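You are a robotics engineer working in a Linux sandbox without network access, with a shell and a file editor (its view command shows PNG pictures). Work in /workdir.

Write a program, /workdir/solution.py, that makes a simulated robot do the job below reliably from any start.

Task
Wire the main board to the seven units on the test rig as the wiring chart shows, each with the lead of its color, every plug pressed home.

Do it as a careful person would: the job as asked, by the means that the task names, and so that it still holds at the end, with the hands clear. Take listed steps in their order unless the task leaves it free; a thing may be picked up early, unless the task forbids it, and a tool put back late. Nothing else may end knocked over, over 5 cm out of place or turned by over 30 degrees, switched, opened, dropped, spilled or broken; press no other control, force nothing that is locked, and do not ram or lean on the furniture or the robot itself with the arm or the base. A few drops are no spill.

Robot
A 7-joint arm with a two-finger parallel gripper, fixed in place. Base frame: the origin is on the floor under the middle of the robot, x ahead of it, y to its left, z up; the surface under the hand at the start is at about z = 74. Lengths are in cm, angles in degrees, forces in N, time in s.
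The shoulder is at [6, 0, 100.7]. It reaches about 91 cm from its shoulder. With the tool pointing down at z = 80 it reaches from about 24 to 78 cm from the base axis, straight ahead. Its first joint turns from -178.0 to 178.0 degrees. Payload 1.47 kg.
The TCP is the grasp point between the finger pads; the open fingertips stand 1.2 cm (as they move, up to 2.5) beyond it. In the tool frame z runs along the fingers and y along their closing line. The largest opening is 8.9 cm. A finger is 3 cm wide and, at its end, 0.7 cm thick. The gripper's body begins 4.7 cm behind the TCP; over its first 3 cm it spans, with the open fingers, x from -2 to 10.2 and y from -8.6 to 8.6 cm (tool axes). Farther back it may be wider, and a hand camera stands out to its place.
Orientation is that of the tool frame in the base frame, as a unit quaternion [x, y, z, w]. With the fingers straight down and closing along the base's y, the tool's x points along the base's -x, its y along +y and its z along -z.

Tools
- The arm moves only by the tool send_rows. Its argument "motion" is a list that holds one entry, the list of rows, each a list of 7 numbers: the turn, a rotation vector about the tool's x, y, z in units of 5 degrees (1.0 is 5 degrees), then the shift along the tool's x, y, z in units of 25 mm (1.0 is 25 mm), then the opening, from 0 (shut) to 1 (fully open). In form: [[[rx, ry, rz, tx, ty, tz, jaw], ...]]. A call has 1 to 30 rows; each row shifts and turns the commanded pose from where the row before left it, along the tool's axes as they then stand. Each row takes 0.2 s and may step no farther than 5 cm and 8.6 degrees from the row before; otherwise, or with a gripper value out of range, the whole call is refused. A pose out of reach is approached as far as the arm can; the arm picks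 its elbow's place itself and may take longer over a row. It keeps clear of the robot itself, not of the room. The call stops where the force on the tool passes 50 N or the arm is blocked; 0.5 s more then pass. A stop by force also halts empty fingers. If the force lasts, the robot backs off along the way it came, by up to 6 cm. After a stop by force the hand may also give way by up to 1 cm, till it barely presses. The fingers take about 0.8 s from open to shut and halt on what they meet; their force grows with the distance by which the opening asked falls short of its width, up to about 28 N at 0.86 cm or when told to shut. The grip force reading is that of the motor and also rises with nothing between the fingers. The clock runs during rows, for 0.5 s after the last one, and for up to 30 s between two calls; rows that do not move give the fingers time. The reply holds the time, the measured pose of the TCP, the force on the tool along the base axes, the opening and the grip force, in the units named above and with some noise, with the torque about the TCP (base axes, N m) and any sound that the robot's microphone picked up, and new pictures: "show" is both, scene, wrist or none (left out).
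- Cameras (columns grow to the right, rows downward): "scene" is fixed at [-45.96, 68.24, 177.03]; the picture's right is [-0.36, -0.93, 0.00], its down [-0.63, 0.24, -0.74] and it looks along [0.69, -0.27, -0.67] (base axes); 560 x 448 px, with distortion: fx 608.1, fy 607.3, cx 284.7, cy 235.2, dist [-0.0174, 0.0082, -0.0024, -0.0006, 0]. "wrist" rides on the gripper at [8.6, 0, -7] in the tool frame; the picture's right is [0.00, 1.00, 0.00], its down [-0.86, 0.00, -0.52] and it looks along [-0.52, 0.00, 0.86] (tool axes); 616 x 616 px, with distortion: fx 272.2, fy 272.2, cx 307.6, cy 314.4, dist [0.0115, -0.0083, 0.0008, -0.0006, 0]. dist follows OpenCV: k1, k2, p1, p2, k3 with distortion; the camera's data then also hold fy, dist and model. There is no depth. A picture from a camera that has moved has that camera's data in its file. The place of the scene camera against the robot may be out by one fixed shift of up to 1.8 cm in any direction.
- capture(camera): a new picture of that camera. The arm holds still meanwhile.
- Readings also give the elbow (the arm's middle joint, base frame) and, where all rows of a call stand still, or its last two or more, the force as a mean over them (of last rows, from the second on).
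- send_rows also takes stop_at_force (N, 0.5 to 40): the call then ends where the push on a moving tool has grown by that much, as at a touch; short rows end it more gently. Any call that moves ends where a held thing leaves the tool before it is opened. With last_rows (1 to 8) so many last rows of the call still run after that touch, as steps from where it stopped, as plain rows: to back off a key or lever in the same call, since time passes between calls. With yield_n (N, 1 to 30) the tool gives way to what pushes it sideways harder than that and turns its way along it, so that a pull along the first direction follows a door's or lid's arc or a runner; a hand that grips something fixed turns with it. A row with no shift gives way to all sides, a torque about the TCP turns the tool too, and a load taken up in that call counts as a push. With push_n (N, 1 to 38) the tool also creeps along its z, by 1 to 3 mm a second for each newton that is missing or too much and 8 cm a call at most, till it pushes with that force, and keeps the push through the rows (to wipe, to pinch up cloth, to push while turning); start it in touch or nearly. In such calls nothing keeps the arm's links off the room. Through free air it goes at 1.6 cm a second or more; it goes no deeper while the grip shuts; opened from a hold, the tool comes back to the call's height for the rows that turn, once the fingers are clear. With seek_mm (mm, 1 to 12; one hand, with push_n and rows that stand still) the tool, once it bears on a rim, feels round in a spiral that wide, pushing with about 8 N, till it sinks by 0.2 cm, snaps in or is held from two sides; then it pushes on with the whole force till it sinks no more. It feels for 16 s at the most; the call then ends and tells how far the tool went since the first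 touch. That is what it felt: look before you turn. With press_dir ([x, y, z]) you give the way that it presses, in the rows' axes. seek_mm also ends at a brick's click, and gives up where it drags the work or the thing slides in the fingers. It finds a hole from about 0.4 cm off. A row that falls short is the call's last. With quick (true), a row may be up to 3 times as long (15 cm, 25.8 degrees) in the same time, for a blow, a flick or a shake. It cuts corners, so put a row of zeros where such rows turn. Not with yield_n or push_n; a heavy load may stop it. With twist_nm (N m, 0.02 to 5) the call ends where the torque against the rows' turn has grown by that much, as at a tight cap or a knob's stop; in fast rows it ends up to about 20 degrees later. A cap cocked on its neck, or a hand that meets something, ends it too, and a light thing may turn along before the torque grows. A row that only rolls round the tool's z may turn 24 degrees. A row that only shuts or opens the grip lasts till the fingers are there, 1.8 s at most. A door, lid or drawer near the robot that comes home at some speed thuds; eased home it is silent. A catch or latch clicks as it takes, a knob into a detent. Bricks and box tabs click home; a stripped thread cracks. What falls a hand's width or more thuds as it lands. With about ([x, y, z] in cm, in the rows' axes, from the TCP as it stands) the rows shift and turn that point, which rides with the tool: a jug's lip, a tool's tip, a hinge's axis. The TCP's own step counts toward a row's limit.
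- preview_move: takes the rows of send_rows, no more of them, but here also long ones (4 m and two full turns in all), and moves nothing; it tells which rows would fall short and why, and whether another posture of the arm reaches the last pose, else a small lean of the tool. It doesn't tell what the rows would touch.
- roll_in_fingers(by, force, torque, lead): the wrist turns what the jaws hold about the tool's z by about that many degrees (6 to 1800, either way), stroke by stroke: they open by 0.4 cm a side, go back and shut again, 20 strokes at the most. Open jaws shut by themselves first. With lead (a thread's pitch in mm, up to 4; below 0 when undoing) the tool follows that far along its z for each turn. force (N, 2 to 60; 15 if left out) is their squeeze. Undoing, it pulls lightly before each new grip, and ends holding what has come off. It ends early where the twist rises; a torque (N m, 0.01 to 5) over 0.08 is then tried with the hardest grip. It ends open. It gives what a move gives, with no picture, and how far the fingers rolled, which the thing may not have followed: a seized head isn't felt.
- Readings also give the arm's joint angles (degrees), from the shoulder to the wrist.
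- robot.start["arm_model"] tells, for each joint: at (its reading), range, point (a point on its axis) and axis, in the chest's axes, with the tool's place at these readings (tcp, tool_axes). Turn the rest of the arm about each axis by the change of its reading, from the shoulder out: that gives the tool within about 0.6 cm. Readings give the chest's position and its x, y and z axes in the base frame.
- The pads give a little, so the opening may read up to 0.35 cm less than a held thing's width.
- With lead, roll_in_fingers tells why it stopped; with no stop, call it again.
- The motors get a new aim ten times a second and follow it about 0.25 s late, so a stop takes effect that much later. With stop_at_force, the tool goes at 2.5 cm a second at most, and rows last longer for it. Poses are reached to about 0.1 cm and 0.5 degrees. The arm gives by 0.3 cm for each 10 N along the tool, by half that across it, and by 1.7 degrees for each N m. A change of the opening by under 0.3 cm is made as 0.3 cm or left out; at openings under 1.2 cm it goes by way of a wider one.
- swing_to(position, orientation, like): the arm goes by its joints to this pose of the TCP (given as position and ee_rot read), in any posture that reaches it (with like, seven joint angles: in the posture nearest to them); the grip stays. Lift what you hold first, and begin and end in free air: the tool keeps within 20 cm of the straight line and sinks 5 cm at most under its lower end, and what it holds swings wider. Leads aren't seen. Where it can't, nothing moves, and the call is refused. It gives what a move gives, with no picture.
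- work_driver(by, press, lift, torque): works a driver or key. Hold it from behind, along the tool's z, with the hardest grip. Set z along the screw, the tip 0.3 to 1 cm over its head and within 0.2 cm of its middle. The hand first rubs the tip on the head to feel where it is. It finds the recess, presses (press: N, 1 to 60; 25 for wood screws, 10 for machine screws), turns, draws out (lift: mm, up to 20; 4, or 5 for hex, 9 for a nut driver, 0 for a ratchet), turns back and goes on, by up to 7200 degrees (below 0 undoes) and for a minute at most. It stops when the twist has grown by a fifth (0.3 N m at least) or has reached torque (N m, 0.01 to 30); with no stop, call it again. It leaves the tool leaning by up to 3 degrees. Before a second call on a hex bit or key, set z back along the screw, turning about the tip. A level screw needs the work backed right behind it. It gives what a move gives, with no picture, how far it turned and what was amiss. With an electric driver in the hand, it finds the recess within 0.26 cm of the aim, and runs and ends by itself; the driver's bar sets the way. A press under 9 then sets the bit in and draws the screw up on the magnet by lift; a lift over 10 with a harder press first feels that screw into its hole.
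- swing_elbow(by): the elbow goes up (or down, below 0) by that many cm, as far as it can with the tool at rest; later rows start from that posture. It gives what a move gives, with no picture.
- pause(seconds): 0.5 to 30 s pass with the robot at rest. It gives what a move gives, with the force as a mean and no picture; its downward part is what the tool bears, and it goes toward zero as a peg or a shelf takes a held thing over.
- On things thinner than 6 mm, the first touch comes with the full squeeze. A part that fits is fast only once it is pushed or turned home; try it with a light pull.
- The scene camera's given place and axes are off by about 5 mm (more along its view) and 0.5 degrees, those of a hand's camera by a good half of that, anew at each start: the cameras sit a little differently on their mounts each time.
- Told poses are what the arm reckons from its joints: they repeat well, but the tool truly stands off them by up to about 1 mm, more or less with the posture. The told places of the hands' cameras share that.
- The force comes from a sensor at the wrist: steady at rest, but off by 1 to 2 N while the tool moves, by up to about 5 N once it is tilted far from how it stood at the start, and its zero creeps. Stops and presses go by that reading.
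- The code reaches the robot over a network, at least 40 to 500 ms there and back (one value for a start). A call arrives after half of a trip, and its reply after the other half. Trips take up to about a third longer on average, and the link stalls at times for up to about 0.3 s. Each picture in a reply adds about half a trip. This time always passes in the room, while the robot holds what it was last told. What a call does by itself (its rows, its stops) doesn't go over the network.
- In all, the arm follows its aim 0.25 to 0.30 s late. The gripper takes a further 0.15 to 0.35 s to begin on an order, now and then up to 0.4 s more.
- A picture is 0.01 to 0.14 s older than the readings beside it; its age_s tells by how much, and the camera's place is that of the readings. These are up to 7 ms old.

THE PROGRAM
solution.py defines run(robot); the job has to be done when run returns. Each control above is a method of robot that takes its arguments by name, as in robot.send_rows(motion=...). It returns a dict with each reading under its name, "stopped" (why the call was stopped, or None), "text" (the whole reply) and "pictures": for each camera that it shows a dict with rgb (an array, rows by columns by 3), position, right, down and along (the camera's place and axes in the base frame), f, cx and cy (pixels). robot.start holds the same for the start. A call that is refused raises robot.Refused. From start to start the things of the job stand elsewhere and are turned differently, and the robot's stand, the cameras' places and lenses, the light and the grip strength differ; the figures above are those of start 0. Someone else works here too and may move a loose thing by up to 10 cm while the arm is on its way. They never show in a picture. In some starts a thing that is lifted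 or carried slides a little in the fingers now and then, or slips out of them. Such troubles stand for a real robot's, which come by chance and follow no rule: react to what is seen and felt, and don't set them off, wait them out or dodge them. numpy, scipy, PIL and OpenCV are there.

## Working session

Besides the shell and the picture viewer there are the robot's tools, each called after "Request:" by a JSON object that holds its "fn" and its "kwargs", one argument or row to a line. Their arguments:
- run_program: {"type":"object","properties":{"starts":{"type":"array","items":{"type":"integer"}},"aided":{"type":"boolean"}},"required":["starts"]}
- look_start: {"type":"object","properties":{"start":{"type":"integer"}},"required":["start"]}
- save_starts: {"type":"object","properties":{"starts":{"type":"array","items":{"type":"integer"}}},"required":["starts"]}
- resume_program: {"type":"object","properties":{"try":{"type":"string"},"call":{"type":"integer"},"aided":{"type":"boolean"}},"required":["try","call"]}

Start 0 reads:
time: 0.0
position: [42.05, 13.15, 100.82]
ee_rot: [0.0, 1.0, 0.0, 0.0]
ft_force: [0.0, 0.0, 0.0]
wrist_torque: [0.0, 0.0, 0.0]
width: 8.88
gripper_force: 0.0
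joint angles: [91.8, -38.9, -56.6, 126.4, -32.2, 79.4, -131.3]
elbow: [10.89, -16.01, 125.31]
chest position: [0.0, -0.0, 100.7]
chest axes: [[1.0, -0.0002, 0.0], [0.0002, 1.0, 0.0], [0.0, 0.0, 1.0]]
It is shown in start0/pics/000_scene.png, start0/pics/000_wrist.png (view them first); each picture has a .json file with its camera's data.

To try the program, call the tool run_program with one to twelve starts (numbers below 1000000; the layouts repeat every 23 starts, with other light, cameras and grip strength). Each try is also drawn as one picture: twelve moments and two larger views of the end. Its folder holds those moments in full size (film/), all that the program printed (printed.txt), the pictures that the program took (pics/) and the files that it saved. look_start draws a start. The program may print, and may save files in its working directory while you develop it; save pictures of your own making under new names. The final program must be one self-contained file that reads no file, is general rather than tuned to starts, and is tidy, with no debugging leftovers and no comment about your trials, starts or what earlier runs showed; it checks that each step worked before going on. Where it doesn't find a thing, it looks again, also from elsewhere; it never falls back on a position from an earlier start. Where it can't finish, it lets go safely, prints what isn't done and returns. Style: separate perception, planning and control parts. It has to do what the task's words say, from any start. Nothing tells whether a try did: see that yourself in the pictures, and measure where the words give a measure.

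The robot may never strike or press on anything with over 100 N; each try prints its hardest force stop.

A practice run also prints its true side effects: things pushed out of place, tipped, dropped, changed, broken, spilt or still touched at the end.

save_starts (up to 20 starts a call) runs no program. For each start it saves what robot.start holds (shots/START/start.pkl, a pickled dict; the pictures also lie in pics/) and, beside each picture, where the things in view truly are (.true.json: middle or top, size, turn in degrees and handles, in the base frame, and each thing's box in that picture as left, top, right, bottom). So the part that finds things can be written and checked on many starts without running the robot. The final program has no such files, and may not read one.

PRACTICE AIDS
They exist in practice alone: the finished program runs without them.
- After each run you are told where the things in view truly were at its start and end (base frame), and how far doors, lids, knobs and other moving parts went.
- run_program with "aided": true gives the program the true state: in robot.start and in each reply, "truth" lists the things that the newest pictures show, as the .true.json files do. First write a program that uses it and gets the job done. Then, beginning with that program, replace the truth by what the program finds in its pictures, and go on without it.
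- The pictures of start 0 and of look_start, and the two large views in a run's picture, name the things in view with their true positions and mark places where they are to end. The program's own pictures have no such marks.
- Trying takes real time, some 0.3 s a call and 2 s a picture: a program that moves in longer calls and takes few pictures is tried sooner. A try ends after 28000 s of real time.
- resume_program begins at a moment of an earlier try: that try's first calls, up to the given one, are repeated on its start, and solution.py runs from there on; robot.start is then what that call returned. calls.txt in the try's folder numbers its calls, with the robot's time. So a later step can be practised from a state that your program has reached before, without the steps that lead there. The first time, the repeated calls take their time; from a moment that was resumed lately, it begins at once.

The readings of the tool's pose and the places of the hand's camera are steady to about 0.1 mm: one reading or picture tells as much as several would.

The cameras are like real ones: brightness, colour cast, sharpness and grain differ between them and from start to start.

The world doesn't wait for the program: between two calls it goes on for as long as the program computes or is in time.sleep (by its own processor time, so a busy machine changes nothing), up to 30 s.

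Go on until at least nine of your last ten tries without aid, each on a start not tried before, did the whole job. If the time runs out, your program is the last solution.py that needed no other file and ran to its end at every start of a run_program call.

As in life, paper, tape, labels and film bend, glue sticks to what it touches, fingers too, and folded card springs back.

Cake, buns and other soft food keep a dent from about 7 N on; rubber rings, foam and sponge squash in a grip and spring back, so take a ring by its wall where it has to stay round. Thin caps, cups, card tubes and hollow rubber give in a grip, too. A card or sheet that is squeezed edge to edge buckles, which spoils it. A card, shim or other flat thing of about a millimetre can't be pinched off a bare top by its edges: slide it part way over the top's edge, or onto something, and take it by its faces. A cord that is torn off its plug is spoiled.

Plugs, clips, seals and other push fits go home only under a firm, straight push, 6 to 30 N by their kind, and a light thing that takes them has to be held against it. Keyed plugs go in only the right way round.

```bash
cd /workdir; ls -laR . | head -50; cat start0/pics/*.json; nproc; free -g; python3 -c "import cv2, numpy, scipy; print(cv2.__version__, numpy.__version__, scipy.__version__)"; pip list 2>/dev/null
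```

```text
.:
total 16
drwxr-xr-x  4 agent agent 4096 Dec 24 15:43 .
drwxr-xr-x 22 root  root  4096 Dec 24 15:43 ..
drwxr-xr-x  2 agent agent 4096 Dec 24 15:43 pics
drwxr-xr-x  3 agent agent 4096 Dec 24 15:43 start0

./pics:
total 8
drwxr-xr-x 2 agent agent 4096 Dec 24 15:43 .
drwxr-xr-x 4 agent agent 4096 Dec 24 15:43 ..

./start0:
total 12
drwxr-xr-x 3 agent agent 4096 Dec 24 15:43 .
drwxr-xr-x 4 agent agent 4096 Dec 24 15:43 ..
drwxr-xr-x 2 agent agent 4096 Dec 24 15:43 pics

./start0/pics:
total 868
drwxr-xr-x 2 agent agent   4096 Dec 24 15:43 .
drwxr-xr-x 3 agent agent   4096 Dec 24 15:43 ..
-rw-r--r-- 1 agent agent    277 Jan  1  1970 000_scene.json
-rw-r--r-- 1 agent agent 393809 Jan  1  1970 000_scene.png
-rw-r--r-- 1 agent agent    271 Jan  1  1970 000_wrist.json
-rw-r--r-- 1 agent agent 471512 Jan  1  1970 000_wrist.png
{"position": [-45.96, 68.24, 177.03], "right": [-0.3586, -0.9335, 0.0], "down": [-0.6263, 0.2406, -0.7416], "along": [0.6922, -0.2659, -0.6709], "f": 608.1, "cx": 284.7, "cy": 235.2, "fy": 607.3, "dist": [-0.0174, 0.0082, -0.0024, -0.0006, 0], "model": "radial", "age_s": 0.07}{"position": [33.46, 13.13, 107.8], "right": [0.0004, 1.0, 0.0011], "down": [0.8562, -0.0008, 0.5167], "along": [0.5167, 0.0008, -0.8562], "f": 272.2, "cx": 307.6, "cy": 314.4, "fy": 272.2, "dist": [0.0115, -0.0083, 0.0008, -0.0006, 0], "model": "radial", "age_s": 0.027}2
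               total        used        free      shared  buff/cache   available
Mem:               3           0           3           0           0           3
Swap:              0           0           0
4.12.0 2.3.5 1.16.1
```

View /workdir/start0/pics/000_scene.png

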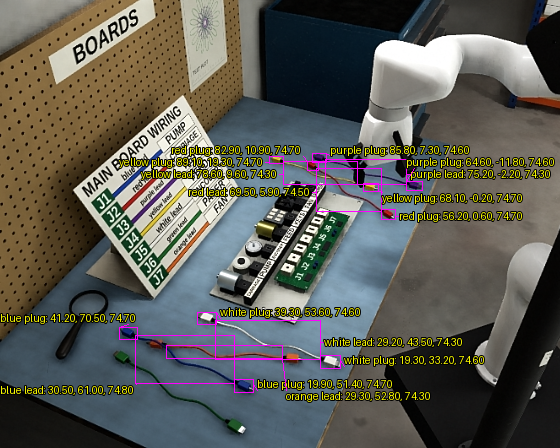

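View /workdir/start0/pics/000_wrist.png

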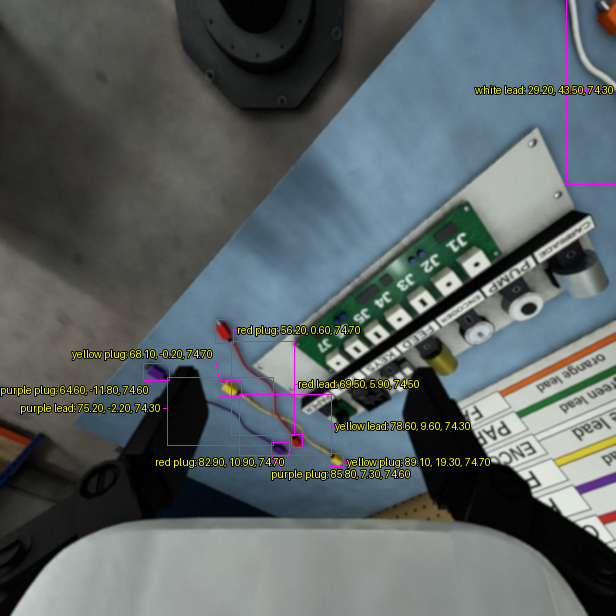

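Request:
{"fn": "save_starts", "kwargs": {
  "starts": [0,1,2,3,4,5,6,7,8,9,10,11]
}}

```text
shots/0: start.pkl, pics/000_scene.true.json, pics/000_wrist.true.json
shots/1: start.pkl, pics/000_scene.true.json, pics/000_wrist.true.json
shots/2: start.pkl, pics/000_scene.true.json, pics/000_wrist.true.json
shots/3: start.pkl, pics/000_scene.true.json, pics/000_wrist.true.json
shots/4: start.pkl, pics/000_scene.true.json, pics/000_wrist.true.json
shots/5: start.pkl, pics/000_scene.true.json, pics/000_wrist.true.json
shots/6: start.pkl, pics/000_scene.true.json, pics/000_wrist.true.json
shots/7: start.pkl, pics/000_scene.true.json, pics/000_wrist.true.json
shots/8: start.pkl, pics/000_scene.true.json, pics/000_wrist.true.json
shots/9: start.pkl, pics/000_scene.true.json, pics/000_wrist.true.json
shots/10: start.pkl, pics/000_scene.true.json, pics/000_wrist.true.json
shots/11: start.pkl, pics/000_scene.true.json, pics/000_wrist.true.json
```

```bash
cd /workdir; ls -R shots/0; cat shots/0/pics/000_scene.true.json; echo; python3 -c "
import pickle
d=pickle.load(open('shots/0/start.pkl','rb'))
for k,v in d.items():
    if k=='pictures':
        for c,p in v.items():
            print(c,{a:(b if a!='rgb' else b.shape) for a,b in p.items()})
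    else: print(k,repr(v))
"; ls /usr/share/fonts -R | head -30; python3 -c "
import pkgutil
print([m.name for m in pkgutil.iter_modules()])"
```

```text
shots/0:
pics
start.pkl

shots/0/pics:
000_scene.json
000_scene.png
000_scene.true.json
000_wrist.json
000_wrist.png
000_wrist.true.json
{"time_s": 0.0, "things": [{"name": "red lead", "centre": [69.5, 5.9, 74.5], "corners": [[58.0, 1.3, 74.7], [58.0, 1.3, 74.7], [81.1, 10.2, 74.8], [81.1, 10.2, 74.8]], "top_z": 74.8, "box": [316, 168, 381, 211]}, {"name": "red plug", "centre": [56.2, 0.6, 74.7], "size": [1.4, 1.4, 4.2], "yaw": -69.0, "tilt": 90, "foot_top_z": [74.0, 75.4], "box": [381, 209, 395, 219]}, {"name": "red plug", "centre": [82.9, 10.9, 74.7], "size": [1.4, 1.4, 4.2], "yaw": -70.0, "tilt": 88, "foot_top_z": [74.0, 75.5], "box": [307, 161, 318, 170]}, {"name": "blue lead", "centre": [30.5, 61.0, 74.8], "corners": [[21.3, 52.7, 74.7], [21.3, 52.7, 74.7], [39.8, 69.2, 74.7], [39.8, 69.2, 74.7]], "top_z": 75.8, "box": [135, 335, 234, 383]}, {"name": "blue plug", "centre": [19.9, 51.4, 74.7], "size": [1.4, 1.4, 4.2], "yaw": -48.0, "tilt": 90, "foot_top_z": [74.0, 75.4], "box": [234, 379, 253, 392]}, {"name": "blue plug", "centre": [41.2, 70.5, 74.7], "size": [1.4, 1.4, 4.2], "yaw": -48.0, "tilt": 90, "foot_top_z": [74.0, 75.4], "box": [119, 327, 137, 339]}, {"name": "white lead", "centre": [29.2, 43.5, 74.3], "corners": [[37.9, 52.3, 74.6], [20.6, 34.5, 74.6], [20.6, 34.5, 74.6], [37.9, 52.3, 74.6]], "top_z": 74.6, "box": [215, 320, 320, 359]}, {"name": "white plug", "centre": [19.3, 33.2, 74.6], "size": [1.8, 1.2, 4.2], "yaw": -44.0, "tilt": 90, "foot_top_z": [74.0, 75.2], "box": [320, 355, 340, 368]}, {"name": "white plug", "centre": [39.3, 53.6, 74.6], "size": [1.8, 1.2, 4.2], "yaw": -44.0, "tilt": 90, "foot_top_z":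 [74.0, 75.2], "box": [197, 312, 216, 324]}, {"name": "yellow lead", "centre": [78.6, 9.6, 74.3], "corners": [[69.6, 1.1, 74.7], [69.6, 1.1, 74.7], [87.7, 18.0, 74.7], [87.7, 18.0, 74.7]], "top_z": 74.7, "box": [283, 161, 357, 184]}, {"name": "yellow plug", "centre": [68.1, -0.2, 74.7], "size": [1.4, 1.4, 4.2], "yaw": -47.0, "tilt": 90, "foot_top_z": [74.0, 75.4], "box": [363, 183, 378, 191]}, {"name": "yellow plug", "centre": [89.1, 19.3, 74.7], "size": [1.4, 1.4, 4.2], "yaw": -47.0, "tilt": 90, "foot_top_z": [74.0, 75.4], "box": [269, 156, 283, 163]}, {"name": "purple lead", "centre": [75.2, -2.2, 74.3], "corners": [[66.0, -10.6, 74.6], [66.0, -10.6, 74.6], [84.4, 6.0, 74.6], [84.4, 6.0, 74.6]], "top_z": 74.6, "box": [325, 159, 406, 184]}, {"name": "purple plug", "centre": [64.6, -11.8, 74.6], "size": [1.8, 1.2, 4.2], "yaw": -48.0, "tilt": 90, "foot_top_z": [74.0, 75.2], "box": [406, 181, 422, 190]}, {"name": "purple plug", "centre": [85.8, 7.3, 74.6], "size": [1.8, 1.2, 4.2], "yaw": -48.0, "tilt": 90, "foot_top_z": [74.0, 75.2], "box": [312, 153, 326, 162]}, {"name": "orange lead", "centre": [29.3, 52.8, 74.3], "corners": [[35.2, 63.7, 74.7], [23.6, 41.8, 74.7], [23.6, 41.8, 74.7], [35.2, 63.7, 74.7]], "top_z": 74.7, "box": [166, 345, 282, 358]}]}
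stopped None
text 'time: 0.0\nposition: [42.05, 13.15, 100.82]\nee_rot: [0.0, 1.0, 0.0, 0.0]\nft_force: [0.0, 0.0, 0.0]\nwrist_torque: [0.0, 0.0, 0.0]\nwidth: 8.88\ngripper_force: 0.0\njoint angles: [91.8, -38.9, -56.6, 126.4, -32.2, 79.4, -131.3]\nelbow: [10.89, -16.01, 125.31]\nchest position: [0.0, -0.0, 100.7]\nchest axes: [[1.0, -0.0002, 0.0], [0.0002, 1.0, 0.0], [0.0, 0.0, 1.0]]'
time 0.0
position [42.05, 13.15, 100.82]
ee_rot [0.0, 1.0, 0.0, 0.0]
ft_force [0.0, 0.0, 0.0]
wrist_torque [0.0, 0.0, 0.0]
width 8.88
gripper_force 0.0
joint angles [91.8, -38.9, -56.6, 126.4, -32.2, 79.4, -131.3]
elbow [10.89, -16.01, 125.31]
chest position [0.0, -0.0, 100.7]
chest axes [[1.0, -0.0002, 0.0], [0.0002, 1.0, 0.0], [0.0, 0.0, 1.0]]
scene {'position': array([-45.96,  68.24, 177.03]), 'right': array([-0.3586, -0.9335,  0.    ]), 'down': array([-0.6263,  0.2406, -0.7416]), 'along': array([ 0.6922, -0.2659, -0.6709]), 'f': 608.1, 'cx': 284.7, 'cy': 235.2, 'fy': 607.3, 'dist': array([-0.0174,  0.0082, -0.0024, -0.0006,  0.    ]), 'model': 'radial', 'age_s': 0.07, 'rgb': (448, 560, 3)}
wrist {'position': array([ 33.46,  13.13, 107.8 ]), 'right': array([4.0e-04, 1.0e+00, 1.1e-03]), 'down': array([ 8.562e-01, -8.000e-04,  5.167e-01]), 'along': array([ 5.167e-01,  8.000e-04, -8.562e-01]), 'f': 272.2, 'cx': 307.6, 'cy': 314.4, 'fy': 272.2, 'dist': array([ 0.0115, -0.0083,  0.0008, -0.0006,  0.    ]), 'model': 'radial', 'age_s': 0.027, 'rgb': (616, 616, 3)}
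arm_model {'at': [91.76, -38.85, -56.56, 126.36, -32.17, 79.42, -131.33], 'range': [[-175.0, 175.0], [-116.0, 118.0], [-175.0, 175.0], [-3.0, 181.0], [-175.0, 175.0], [-95.0, 178.0], [-175.0, 175.0]], 'point': [[6.0, 0.0, 0.0], [6.0, 0.0, 0.0], [6.57, -18.37, 22.82], [10.87, -15.98, 24.63], [37.02, 7.46, 24.8], [37.02, 7.46, 24.8], [42.04, 13.17, 15.11]], 'axis': [[0.0, 0.0, 1.0], [-0.9995, -0.0308, 0.0], [0.0193, -0.627, 0.7788], [-0.5708, 0.6326, 0.5235], [0.6496, 0.7378, -0.1833], [-0.7505, 0.6609, 0.0001], [0.0002, 0.0003, -1.0]], 'slides': [False, False, False, False, False, False, False], 'tcp': [42.04, 13.17, 0.13], 'tool_axes': [[-1.0, 0.0006, -0.0002], [0.0006, 1.0, 0.0003], [0.0002, 0.0003, -1.0]]}
['cv2', 'robot_link', '__future__', '__hello__', '__phello__', '_aix_support', '_android_support', '_apple_support', '_collections_abc', '_colorize', '_compat_pickle', '_compression', '_ios_support', '_markupbase', '_opcode_metadata', '_osx_support', '_py_abc', '_pydatetime', '_pydecimal', '_pyio', '_pylong', '_pyrepl', '_sitebuiltins', '_strptime', '_sysconfigdata__linux_x86_64-linux-gnu', '_threading_local', '_weakrefset', 'abc', 'antigravity', 'argparse', 'ast', 'asyncio', 'base64', 'bdb', 'bisect', 'bz2', 'cProfile', 'calendar', 'cmd', 'code', 'codecs', 'codeop', 'collections', 'colorsys', 'compileall', 'concurrent', 'configparser', 'contextlib', 'contextvars', 'copy', 'copyreg', 'csv', 'ctypes', 'curses', 'dataclasses', 'datetime', 'dbm', 'decimal', 'difflib', 'dis', 'doctest', 'email', 'encodings', 'ensurepip', 'enum', 'filecmp', 'fileinput', 'fnmatch', 'fractions', 'ftplib', 'functools', 'genericpath', 'getopt', 'getpass', 'gettext', 'glob', 'graphlib', 'gzip', 'hashlib', 'heapq', 'hmac', 'html', 'http', 'idlelib', 'imaplib', 'importlib', 'inspect', 'io', 'ipaddress',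 'json', 'keyword', 'linecache', 'locale', 'logging', 'lzma', 'mailbox', 'mimetypes', 'modulefinder', 'multiprocessing', 'netrc', 'ntpath', 'nturl2path', 'numbers', 'opcode', 'operator', 'optparse', 'os', 'pathlib', 'pdb', 'pickle', 'pickletools', 'pkgutil', 'platform', 'plistlib', 'poplib', 'posixpath', 'pprint', 'profile', 'pstats', 'pty', 'py_compile', 'pyclbr', 'pydoc', 'pydoc_data', 'queue', 'quopri', 'random', 're', 'reprlib', 'rlcompleter', 'runpy', 'sched', 'secrets', 'selectors', 'shelve', 'shlex', 'shutil', 'signal', 'site', 'smtplib', 'socket', 'socketserver', 'sqlite3', 'sre_compile', 'sre_constants', 'sre_parse', 'ssl', 'stat', 'statistics', 'string', 'stringprep', 'struct', 'subprocess', 'symtable', 'sysconfig', 'tabnanny', 'tarfile', 'tempfile', 'test', 'textwrap', 'this', 'threading', 'timeit', 'tkinter', 'token', 'tokenize', 'tomllib', 'trace', 'traceback', 'tracemalloc', 'tty', 'turtle', 'turtledemo', 'types', 'typing', 'unittest', 'urllib', 'uuid', 'venv', 'warnings', 'wave', 'weakref', 'webbrowser', 'wsgiref', 'xml', 'xmlrpc', 'zipapp', 'zipfile', 'zipimport', 'zoneinfo', '_asyncio', '_bisect', '_blake2', '_bz2', '_codecs_cn', '_codecs_hk', '_codecs_iso2022', '_codecs_jp', '_codecs_kr', '_codecs_tw', '_contextvars', '_csv', '_ctypes', '_ctypes_test', '_curses', '_curses_panel', '_datetime', '_dbm', '_decimal', '_elementtree', '_gdbm', '_hashlib', '_heapq', '_interpchannels', '_interpqueues', '_interpreters', '_json', '_lsprof', '_lzma', '_md5', '_multibytecodec', '_multiprocessing', '_opcode', '_pickle', '_posixshmem', '_posixsubprocess', '_queue', '_random', '_sha1', '_sha2', '_sha3', '_socket', '_sqlite3', '_ssl', '_statistics', '_struct', '_testbuffer', '_testcapi', '_testclinic', '_testclinic_limited', '_testexternalinspection', '_testimportmultiple',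 '_testinternalcapi', '_testlimitedcapi', '_testmultiphase', '_testsinglephase', '_uuid', '_xxtestfuzz', '_zoneinfo', 'array', 'binascii', 'cmath', 'fcntl', 'grp', 'math', 'mmap', 'pyexpat', 'readline', 'resource', 'select', 'syslog', 'termios', 'unicodedata', 'xxlimited', 'xxlimited_35', 'xxsubtype', 'zlib', 'OpenGL', 'PIL', 'absl', 'etils', 'fsspec', 'glfw', 'importlib_resources', 'mujoco', 'numpy', 'scipy', 'typing_extensions', 'zipp']ls: cannot access '/usr/share/fonts': No such file or directory
```

View /workdir/shots/0/pics/000_scene.png

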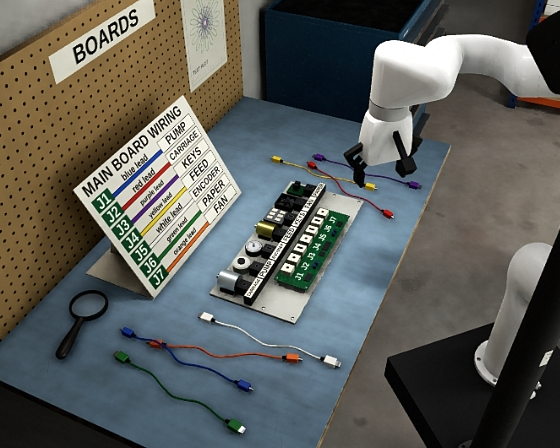

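```bash
cd /workdir; mkdir -p tmp; python3 -c "
import cv2, numpy as np
for g in range(2):
    ims=[cv2.imread(f'shots/{i}/pics/000_scene.png') for i in range(g*6,g*6+6)]
    print([i.shape for i in ims])
    ims=[cv2.resize(i,(672,538)) for i in ims]
    cv2.imwrite(f'tmp/m{g}.png',np.vstack([np.hstack(ims[:3]),np.hstack(ims[3:])]))
ims=[cv2.imread(f'shots/{i}/pics/000_wrist.png') for i in range(6)]
print([i.shape for i in ims])
ims=[cv2.resize(i,(616,616)) for i in ims]
cv2.imwrite(f'tmp/w0.png',np.vstack([np.hstack(ims[:3]),np.hstack(ims[3:])]))
"
```

```text
[(448, 560, 3), (448, 560, 3), (448, 560, 3), (448, 560, 3), (448, 560, 3), (448, 560, 3)]
[(448, 560, 3), (448, 560, 3), (448, 560, 3), (448, 560, 3), (448, 560, 3), (448, 560, 3)]
[(616, 616, 3), (616, 616, 3), (616, 616, 3), (616, 616, 3), (616, 616, 3), (616, 616, 3)]
```

View /workdir/tmp/m0.png

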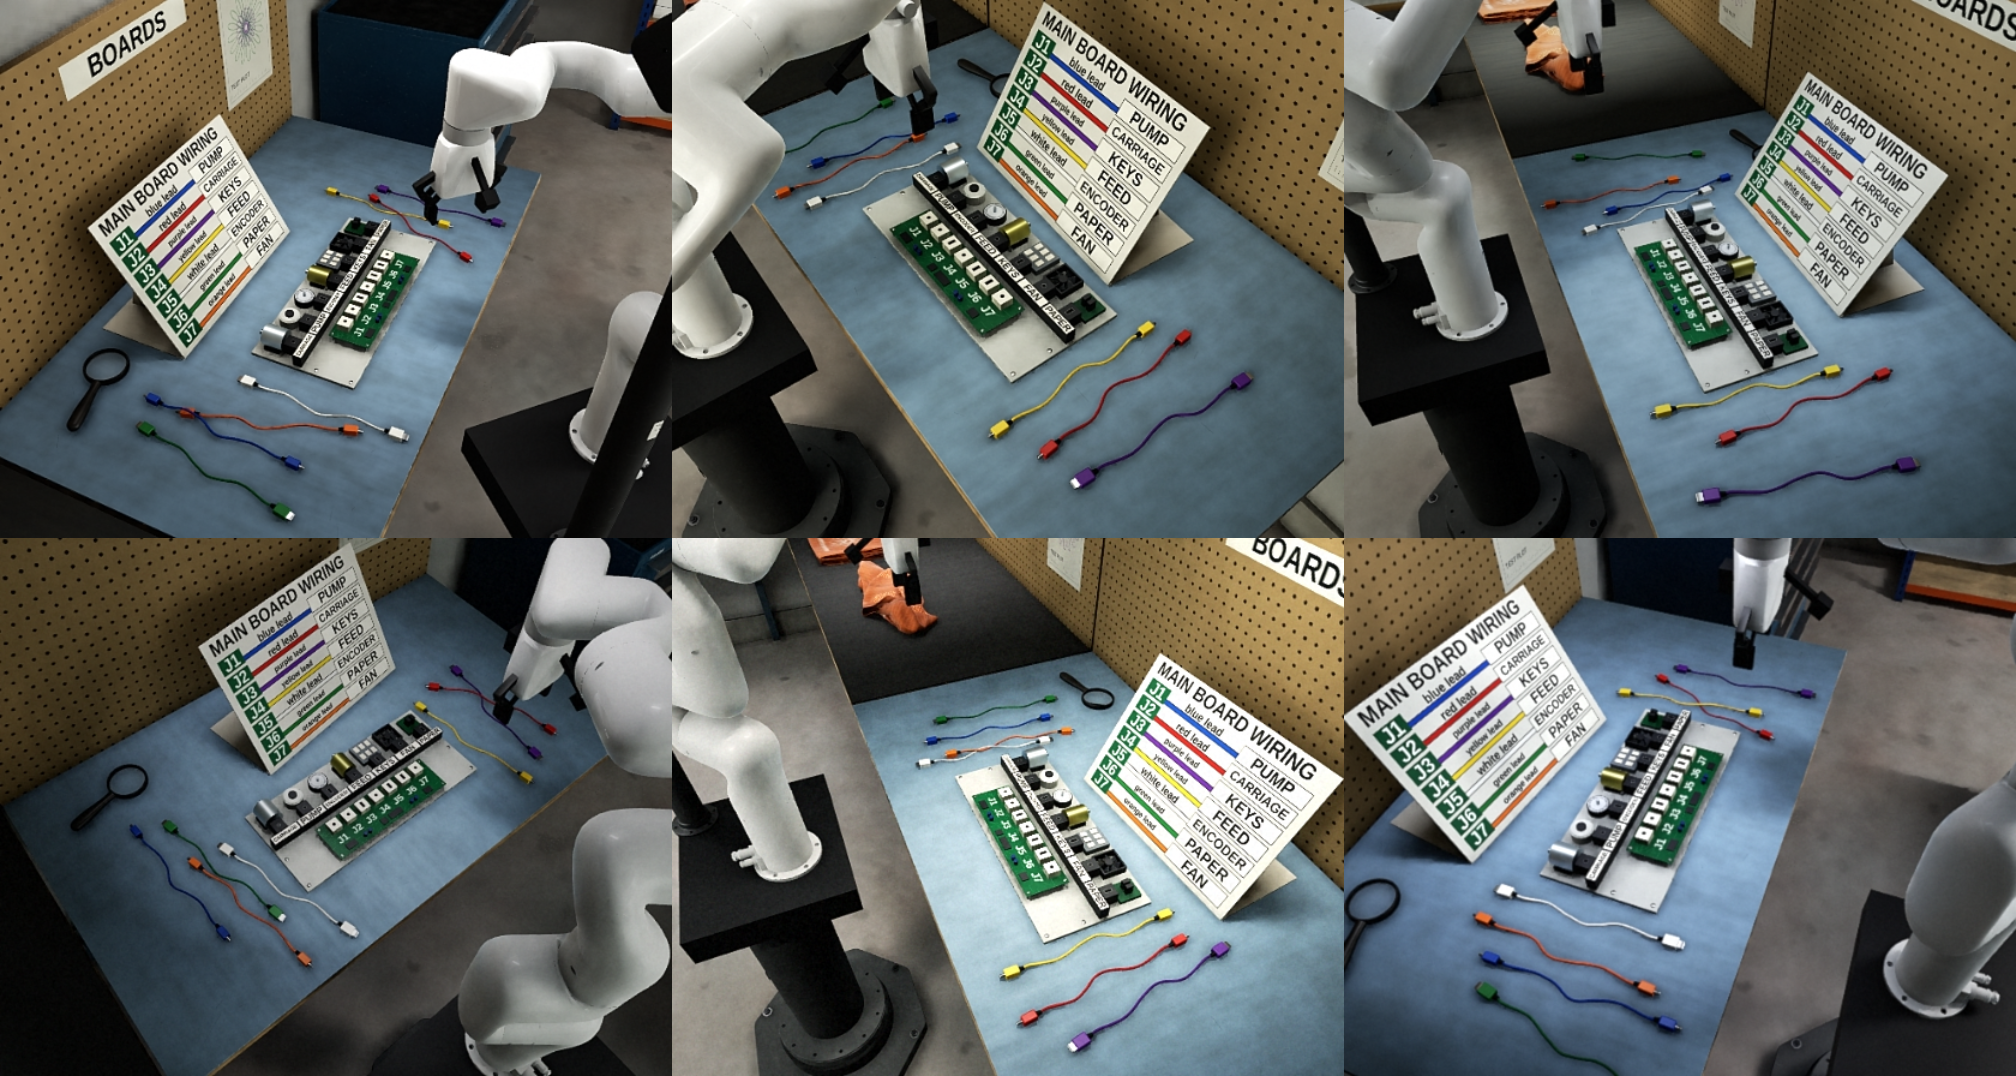

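View /workdir/tmp/m1.png

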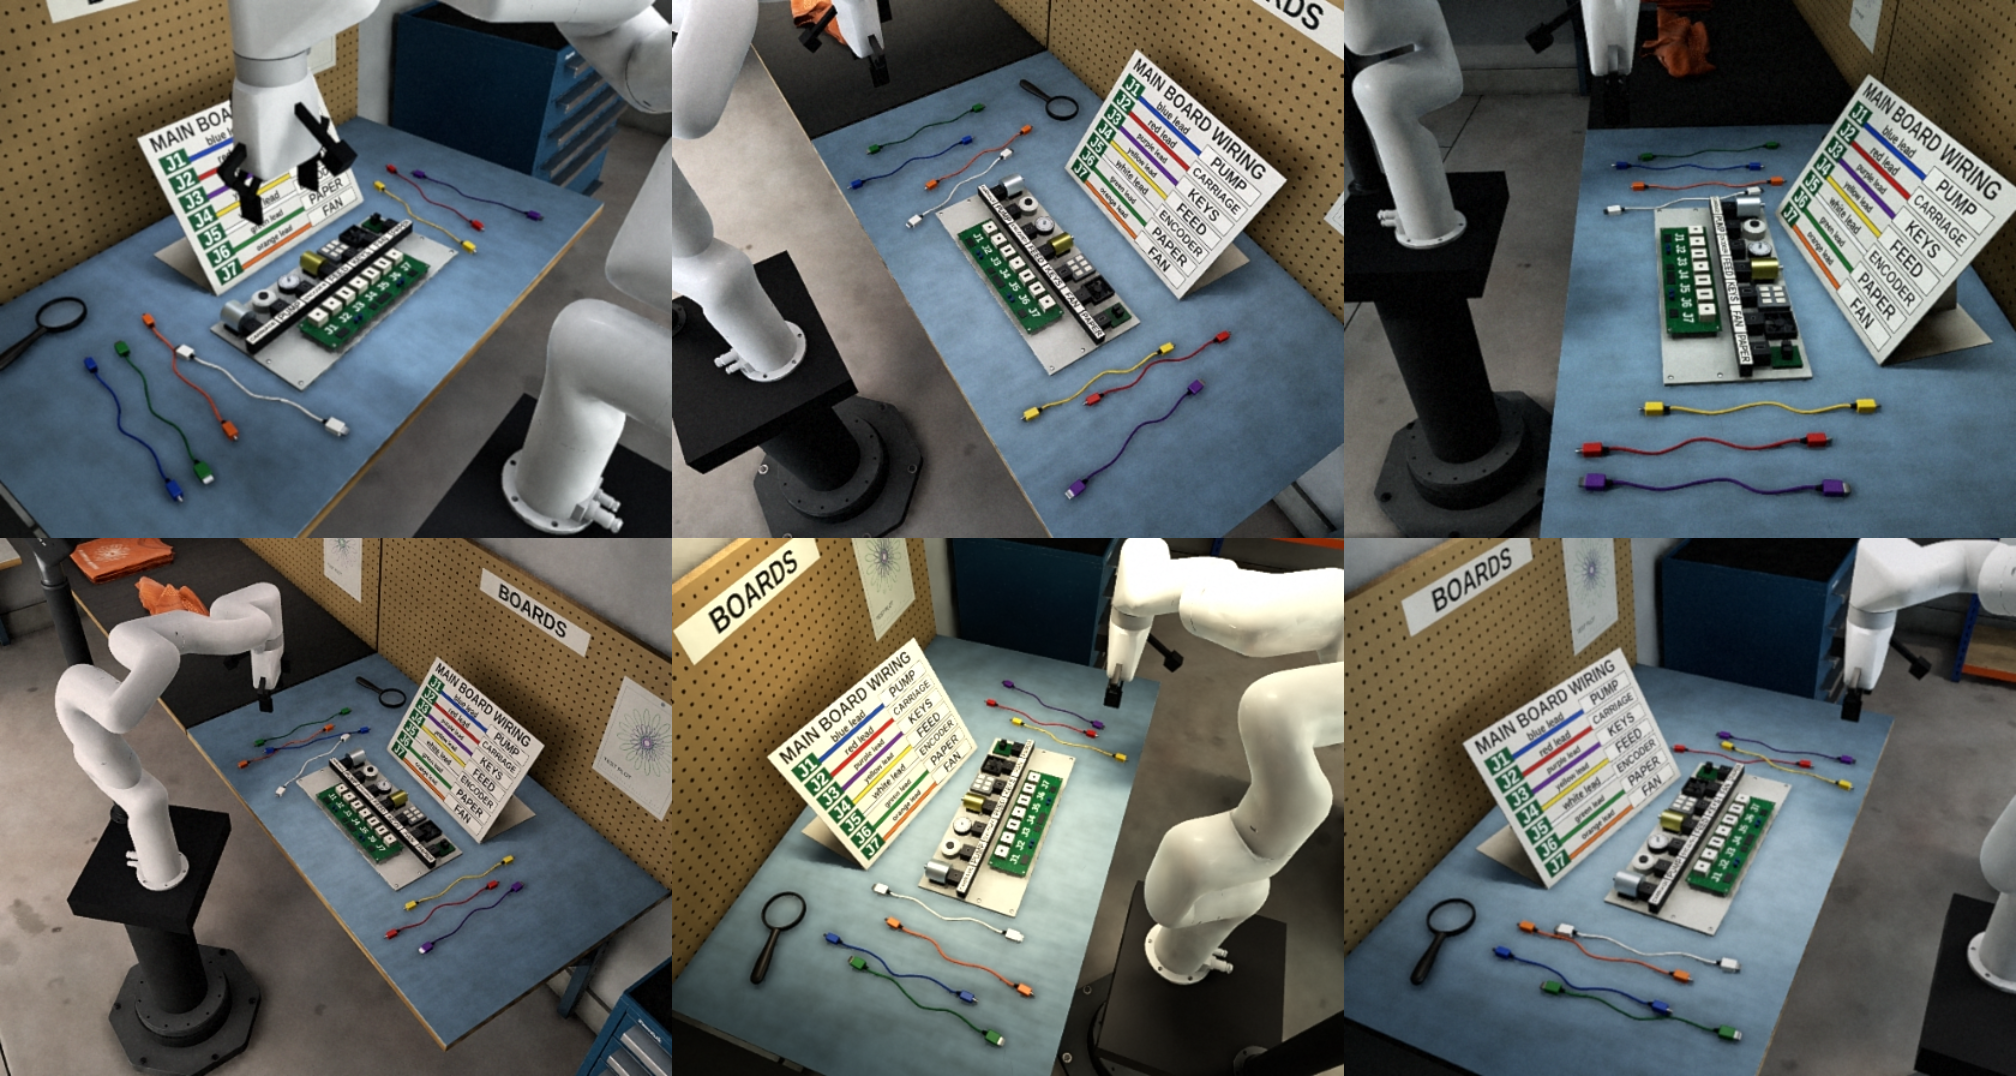

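View /workdir/tmp/w0.png

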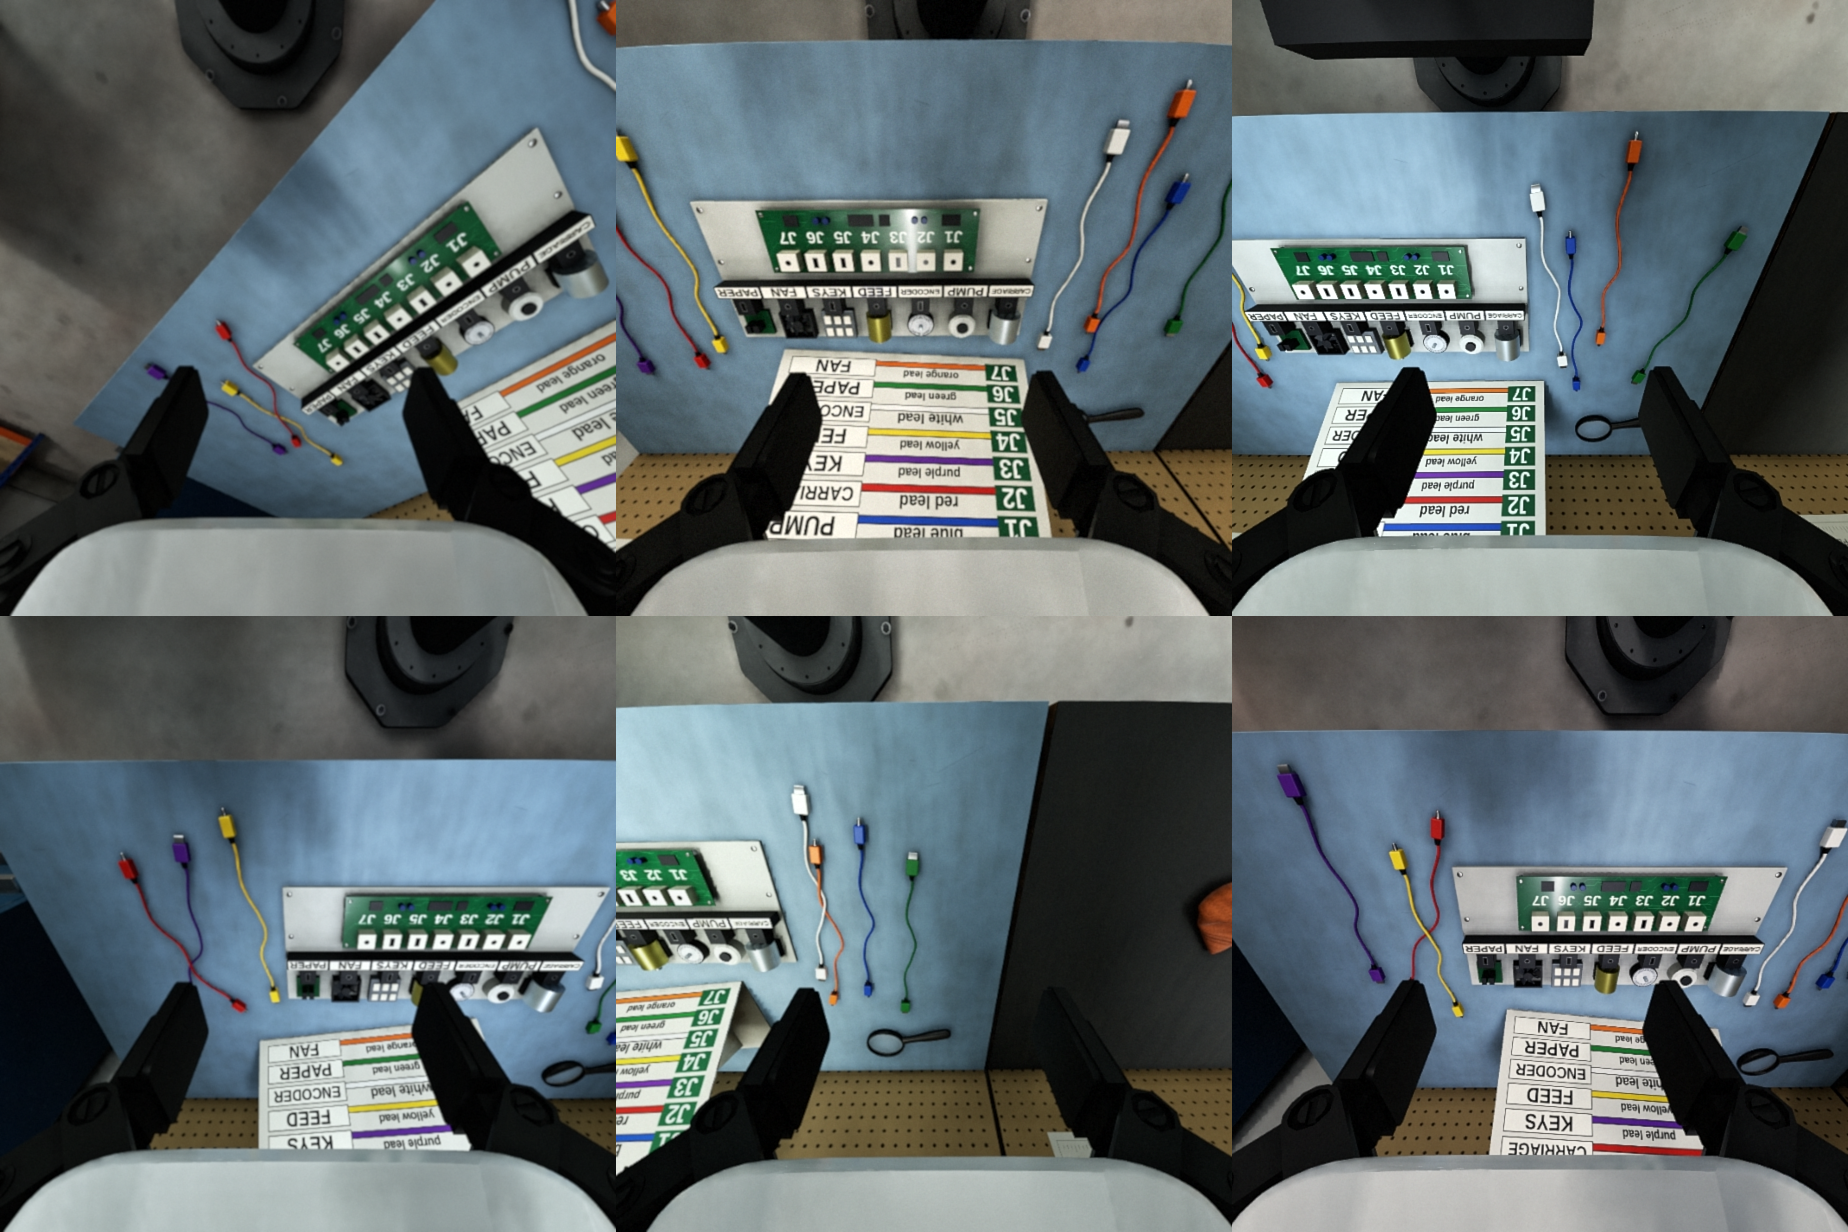

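```bash
cd /workdir; cat > tmp/cam.py <<'E'
import numpy as np, cv2, pickle, json
def project(pic,P):
    P=np.asarray(P,float); d=P-np.asarray(pic['position'])
    z=d@np.asarray(pic['along']); x=d@np.asarray(pic['right'])/z; y=d@np.asarray(pic['down'])/z
    k1,k2,p1,p2,k3=pic['dist']; r2=x*x+y*y; g=1+r2*(k1+r2*(k2+r2*k3))
    xd=x*g+2*p1*x*y+p2*(r2+2*x*x); yd=y*g+p1*(r2+2*y*y)+2*p2*x*y
    uv=np.stack([pic['f']*xd+pic['cx'],pic['fy']*yd+pic['cy']],-1)
    uv[(z<=0)|(r2>4)]=-1000
    return uv
def rays(pic,uv):
    K=np.array([[pic['f'],0,pic['cx']],[0,pic['fy'],pic['cy']],[0,0,1]])
    n=cv2.undistortPoints(np.asarray(uv,float).reshape(-1,1,2),K,np.asarray(pic['dist'],float)).reshape(-1,2)
    return n[:,:1]*np.asarray(pic['right'])+n[:,1:]*np.asarray(pic['down'])+np.asarray(pic['along'])
def onplane(pic,uv,z):
    r=rays(pic,uv); o=np.asarray(pic['position'])
    return o+r*((z-o[2])/r[:,2:])
def ortho(pic,o,ex,ey,w,h,res):
    u,v=np.meshgrid(np.arange(w),np.arange(h))
    P=np.asarray(o)+u[...,None]*np.asarray(ex)*res+v[...,None]*np.asarray(ey)*res
    uv=project(pic,P).astype(np.float32)
    return cv2.remap(pic['rgb'],uv[...,0],uv[...,1],cv2.INTER_CUBIC)
def start(i): return pickle.load(open(f'/workdir/shots/{i}/start.pkl','rb'))
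def save(n,im): cv2.imwrite(n,im[...,::-1])
E
python3 -c "
import sys; sys.path.insert(0,'tmp')
from cam import *
for i in range(12):
    d=start(i); print(i,d['position'],d['ee_rot'],d['joint angles'],d['chest position'],d['width'], d['pictures']['wrist']['f'])
    seen={}
    for c in ('scene','wrist'):
        for t in json.load(open(f'shots/{i}/pics/000_{c}.true.json'))['things']:
            if 'plug' in t['name'] or 'lead' not in t['name']: seen[(t['name'],tuple(t['centre']))]=t
    print('   ',[(k[0].split()[0],k[1],t.get('tilt')) for k,t in seen.items()])
d=start(1); p=d['pictures']['wrist']
print(onplane(p,[[75,200],[431,199],[411,335],[129,337]],74.4))
print(onplane(p,[[173,264],[339,263]],76.5))
"
```

```text
0 [42.05, 13.15, 100.82] [0.0, 1.0, 0.0, 0.0] [91.8, -38.9, -56.6, 126.4, -32.2, 79.4, -131.3] [0.0, -0.0, 100.7] 8.88 272.2
    [('red', (56.2, 0.6, 74.7), 90), ('red', (82.9, 10.9, 74.7), 88), ('blue', (19.9, 51.4, 74.7), 90), ('blue', (41.2, 70.5, 74.7), 90), ('white', (19.3, 33.2, 74.6), 90), ('white', (39.3, 53.6, 74.6), 90), ('yellow', (68.1, -0.2, 74.7), 90), ('yellow', (89.1, 19.3, 74.7), 90), ('purple', (64.6, -11.8, 74.6), 90), ('purple', (85.8, 7.3, 74.6), 90)]
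1 [41.05, -7.19, 104.85] [0.0, 1.0, -0.001, 0.0] [69.2, -53.6, -52.4, 123.2, -40.0, 94.9, -152.5] [0.0, 0.01, 100.7] 8.88 272.2
    [('red', (35.3, -48.5, 74.7), 90), ('red', (63.9, -46.3, 74.7), 90), ('blue', (36.9, 24.9, 74.7), 90), ('blue', (65.3, 21.4, 74.7), 90), ('white', (31.4, 15.2, 74.6), 90), ('white', (60.0, 13.3, 74.6), 90), ('yellow', (31.7, -42.0, 74.7), 90), ('yellow', (60.3, -41.6, 74.7), 90), ('purple', (36.7, -54.6, 74.6), 90), ('purple', (65.2, -57.1, 74.6), 90)]
2 [35.19, 15.87, 107.64] [0.001, 1.0, 0.0, 0.0] [62.3, -32.2, -24.9, 125.3, -13.0, 84.6, -137.8] [-0.02, -0.01, 100.68] 8.89 272.2
    [('red', (37.4, -40.8, 74.7), 90), ('red', (66.0, -39.6, 74.7), 90), ('blue', (38.6, 20.4, 74.7), 90), ('blue', (67.1, 23.1, 74.7), 90), ('white', (32.6, 15.6, 74.6), 90), ('white', (60.8, 20.0, 74.6), 90), ('yellow', (30.2, -32.7, 74.7), 90), ('yellow', (58.7, -35.9, 74.7), 90), ('purple', (31.3, -48.3, 74.6), 90), ('purple', (59.2, -54.7, 74.6), 90)]
3 [41.96, -33.01, 103.31] [0.0, 1.0, 0.0, 0.0] [-38.8, 1.8, -3.8, 104.0, 0.1, 74.3, 137.4] [-0.01, -0.0, 100.69] 8.87 272.2
    [('red', (44.9, -57.2, 74.7), 90), ('red', (70.5, -45.8, 74.7), 90), ('blue', (50.9, 25.6, 74.7), 90), ('blue', (79.5, 27.5, 74.7), 90), ('white', (37.4, 7.5, 74.6), 90), ('white', (64.8, 15.7, 74.6), 90), ('yellow', (39.5, -43.1, 74.7), 90), ('yellow', (67.9, -39.1, 74.7), 90), ('purple', (42.8, -49.6, 74.6), 90), ('purple', (70.8, -53.7, 74.6), 90)]
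4 [42.76, 31.98, 106.71] [0.0, 1.0, 0.0, 0.0] [39.1, 1.6, 2.0, 98.7, 0.0, 79.8, -138.9] [-0.01, 0.0, 100.68] 8.88 272.2
    [('red', (35.0, -47.6, 74.7), 90), ('red', (63.6, -45.3, 74.7), 90), ('blue', (41.8, 22.9, 74.7), 90), ('blue', (70.3, 20.8, 74.7), 90), ('white', (37.9, 15.7, 74.6), 90), ('white', (66.2, 12.7, 74.6), 90), ('yellow', (35.6, -39.6, 74.7), 90), ('yellow', (64.2, -40.0, 74.7), 90), ('purple', (40.5, -53.9, 74.6), 90), ('purple', (68.8, -49.5, 74.6), 90)]
5 [44.21, -29.94, 103.83] [0.0, 1.0, 0.0, 0.0] [-35.4, 1.2, -2.8, 103.8, 0.1, 75.0, 141.8] [0.02, -0.0, 100.7] 8.89 272.2
    [('red', (42.6, -42.7, 74.7), 90), ('red', (69.3, -52.5, 74.7), 90), ('blue', (39.3, 19.9, 74.7), 90), ('blue', (67.9, 19.9, 74.7), 90), ('white', (43.6, 7.8, 74.6), 90), ('white', (72.2, 8.7, 74.6), 90), ('yellow', (46.6, -48.6, 74.7), 90), ('yellow', (75.0, -45.1, 74.7), 90), ('purple', (37.9, -58.8, 74.6), 90), ('purple', (66.5, -57.6, 74.6), 90)]
6 [45.06, 7.61, 107.84] [0.0, 1.0, 0.0, 0.0] [87.3, -36.2, -55.7, 113.1, -29.2, 89.4, -142.2] [0.0, -0.02, 100.7] 8.88 272.2
    [('red', (44.3, -47.0, 74.7), 90), ('red', (71.9, -54.6, 74.7), 90), ('blue', (43.9, 32.1, 74.7), 90), ('blue', (72.0, 26.4, 74.7), 90), ('white', (34.3, 10.6, 74.6), 90), ('white', (62.6, 15.0, 74.6), 90), ('yellow', (41.8, -39.4, 74.7), 90), ('yellow', (69.5, -46.6, 74.7), 90), ('purple', (37.0, -58.1, 74.6), 90), ('purple', (65.6, -56.9, 74.6), 90)]
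7 [45.11, 28.55, 104.03] [-0.001, 1.0, 0.0, 0.0] [33.5, 1.0, 2.6, 103.8, 0.0, 75.3, -143.9] [0.01, -0.01, 100.69] 8.89 272.2
    [('red', (51.4, -39.7, 74.7), 90), ('red', (79.9, -42.6, 74.7), 90), ('blue', (36.3, 30.8, 74.7), 90), ('blue', (64.9, 30.2, 74.7), 90), ('white', (42.9, 14.1, 74.6), 90), ('white', (70.6, 21.3, 74.6), 90), ('yellow', (40.7, -36.2, 74.7), 90), ('yellow', (69.2, -38.8, 74.7), 90), ('purple', (40.2, -50.7, 74.6), 90), ('purple', (68.6, -47.6, 74.6), 90)]
8 [42.9, -21.1, 107.59] [0.0, 1.0, 0.0, 0.001] [-39.4, -10.7, 8.7, 110.4, 1.7, 80.1, 148.8] [-0.01, 0.0, 100.7] 8.88 272.2
    [('red', (38.1, -52.5, 74.7), 90), ('red', (66.8, -52.8, 74.7), 90), ('blue', (41.2, 21.5, 74.7), 90), ('blue', (69.8, 19.6, 74.7), 90), ('white', (39.9, 3.9, 74.6), 90), ('white', (68.0, 9.4, 74.6), 90), ('yellow', (46.1, -46.2, 74.7), 90), ('yellow', (74.7, -47.6, 74.7), 90), ('purple', (38.7, -57.2, 74.6), 90), ('purple', (67.2, -59.9, 74.6), 90)]
9 [27.13, 33.62, 105.6] [0.001, 1.0, 0.0, 0.0] [57.7, -16.0, 0.2, 118.8, 0.0, 77.2, -122.1] [0.01, -0.0, 100.7] 8.88 272.2
    [('red', (64.0, -8.4, 74.7), 90), ('red', (85.9, 10.1, 74.7), 90), ('blue', (20.9, 46.7, 74.9), 90), ('blue', (46.0, 60.7, 74.7), 90), ('white', (27.9, 31.6, 74.6), 90), ('white', (41.1, 56.7, 74.6), 90), ('yellow', (67.3, 0.4, 74.7), 90), ('yellow', (89.3, 18.7, 74.7), 90), ('purple', (72.3, -10.3, 74.6), 90), ('purple', (91.7, 10.7, 74.6), 90)]
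10 [30.93, -39.77, 99.99] [0.0, 1.0, 0.0, 0.0] [-57.5, -1.3, -0.4, 112.9, 0.0, 68.3, 122.1] [-0.01, -0.03, 100.71] 8.87 272.2
    [('red', (36.1, -51.1, 74.7), 90), ('red', (64.7, -53.7, 74.7), 90), ('blue', (40.5, 21.3, 74.7), 90), ('blue', (69.1, 19.7, 74.7), 90), ('white', (36.8, 7.4, 74.6), 90), ('white', (65.4, 7.0, 74.6), 90), ('yellow', (27.2, -45.4, 74.7), 90), ('yellow', (55.6, -49.0, 74.7), 90), ('purple', (35.4, -55.1, 74.6), 90), ('purple', (62.9, -62.8, 74.6), 90)]
11 [40.59, -22.22, 103.61] [0.0, 1.0, 0.0, 0.0] [-41.5, -13.3, 7.9, 119.4, 1.9, 73.8, 145.7] [-0.0, -0.0, 100.7] 8.88 272.2
    [('red', (52.1, -40.2, 74.7), 90), ('red', (80.2, -34.9, 74.7), 90), ('blue', (54.9, 30.7, 74.7), 90), ('blue', (83.5, 31.1, 74.7), 90), ('white', (48.1, 18.7, 74.6), 90), ('white', (76.4, 22.7, 74.6), 90), ('yellow', (42.2, -36.1, 74.7), 90), ('yellow', (70.5, -40.1, 74.7), 90), ('purple', (44.1, -45.5, 74.6), 90), ('purple', (72.7, -44.1, 74.6), 90)]
[[ 37.9557244  -37.00788209  74.4       ]
 [ 37.85770753   8.45285937  74.4       ]
 [ 59.12061814  10.05780793  74.4       ]
 [ 59.49483528 -37.40590652  74.4       ]]
[[ 45.77482026 -25.62473203  76.5       ]
 [ 45.63180106  -3.03706562  76.5       ]]
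```

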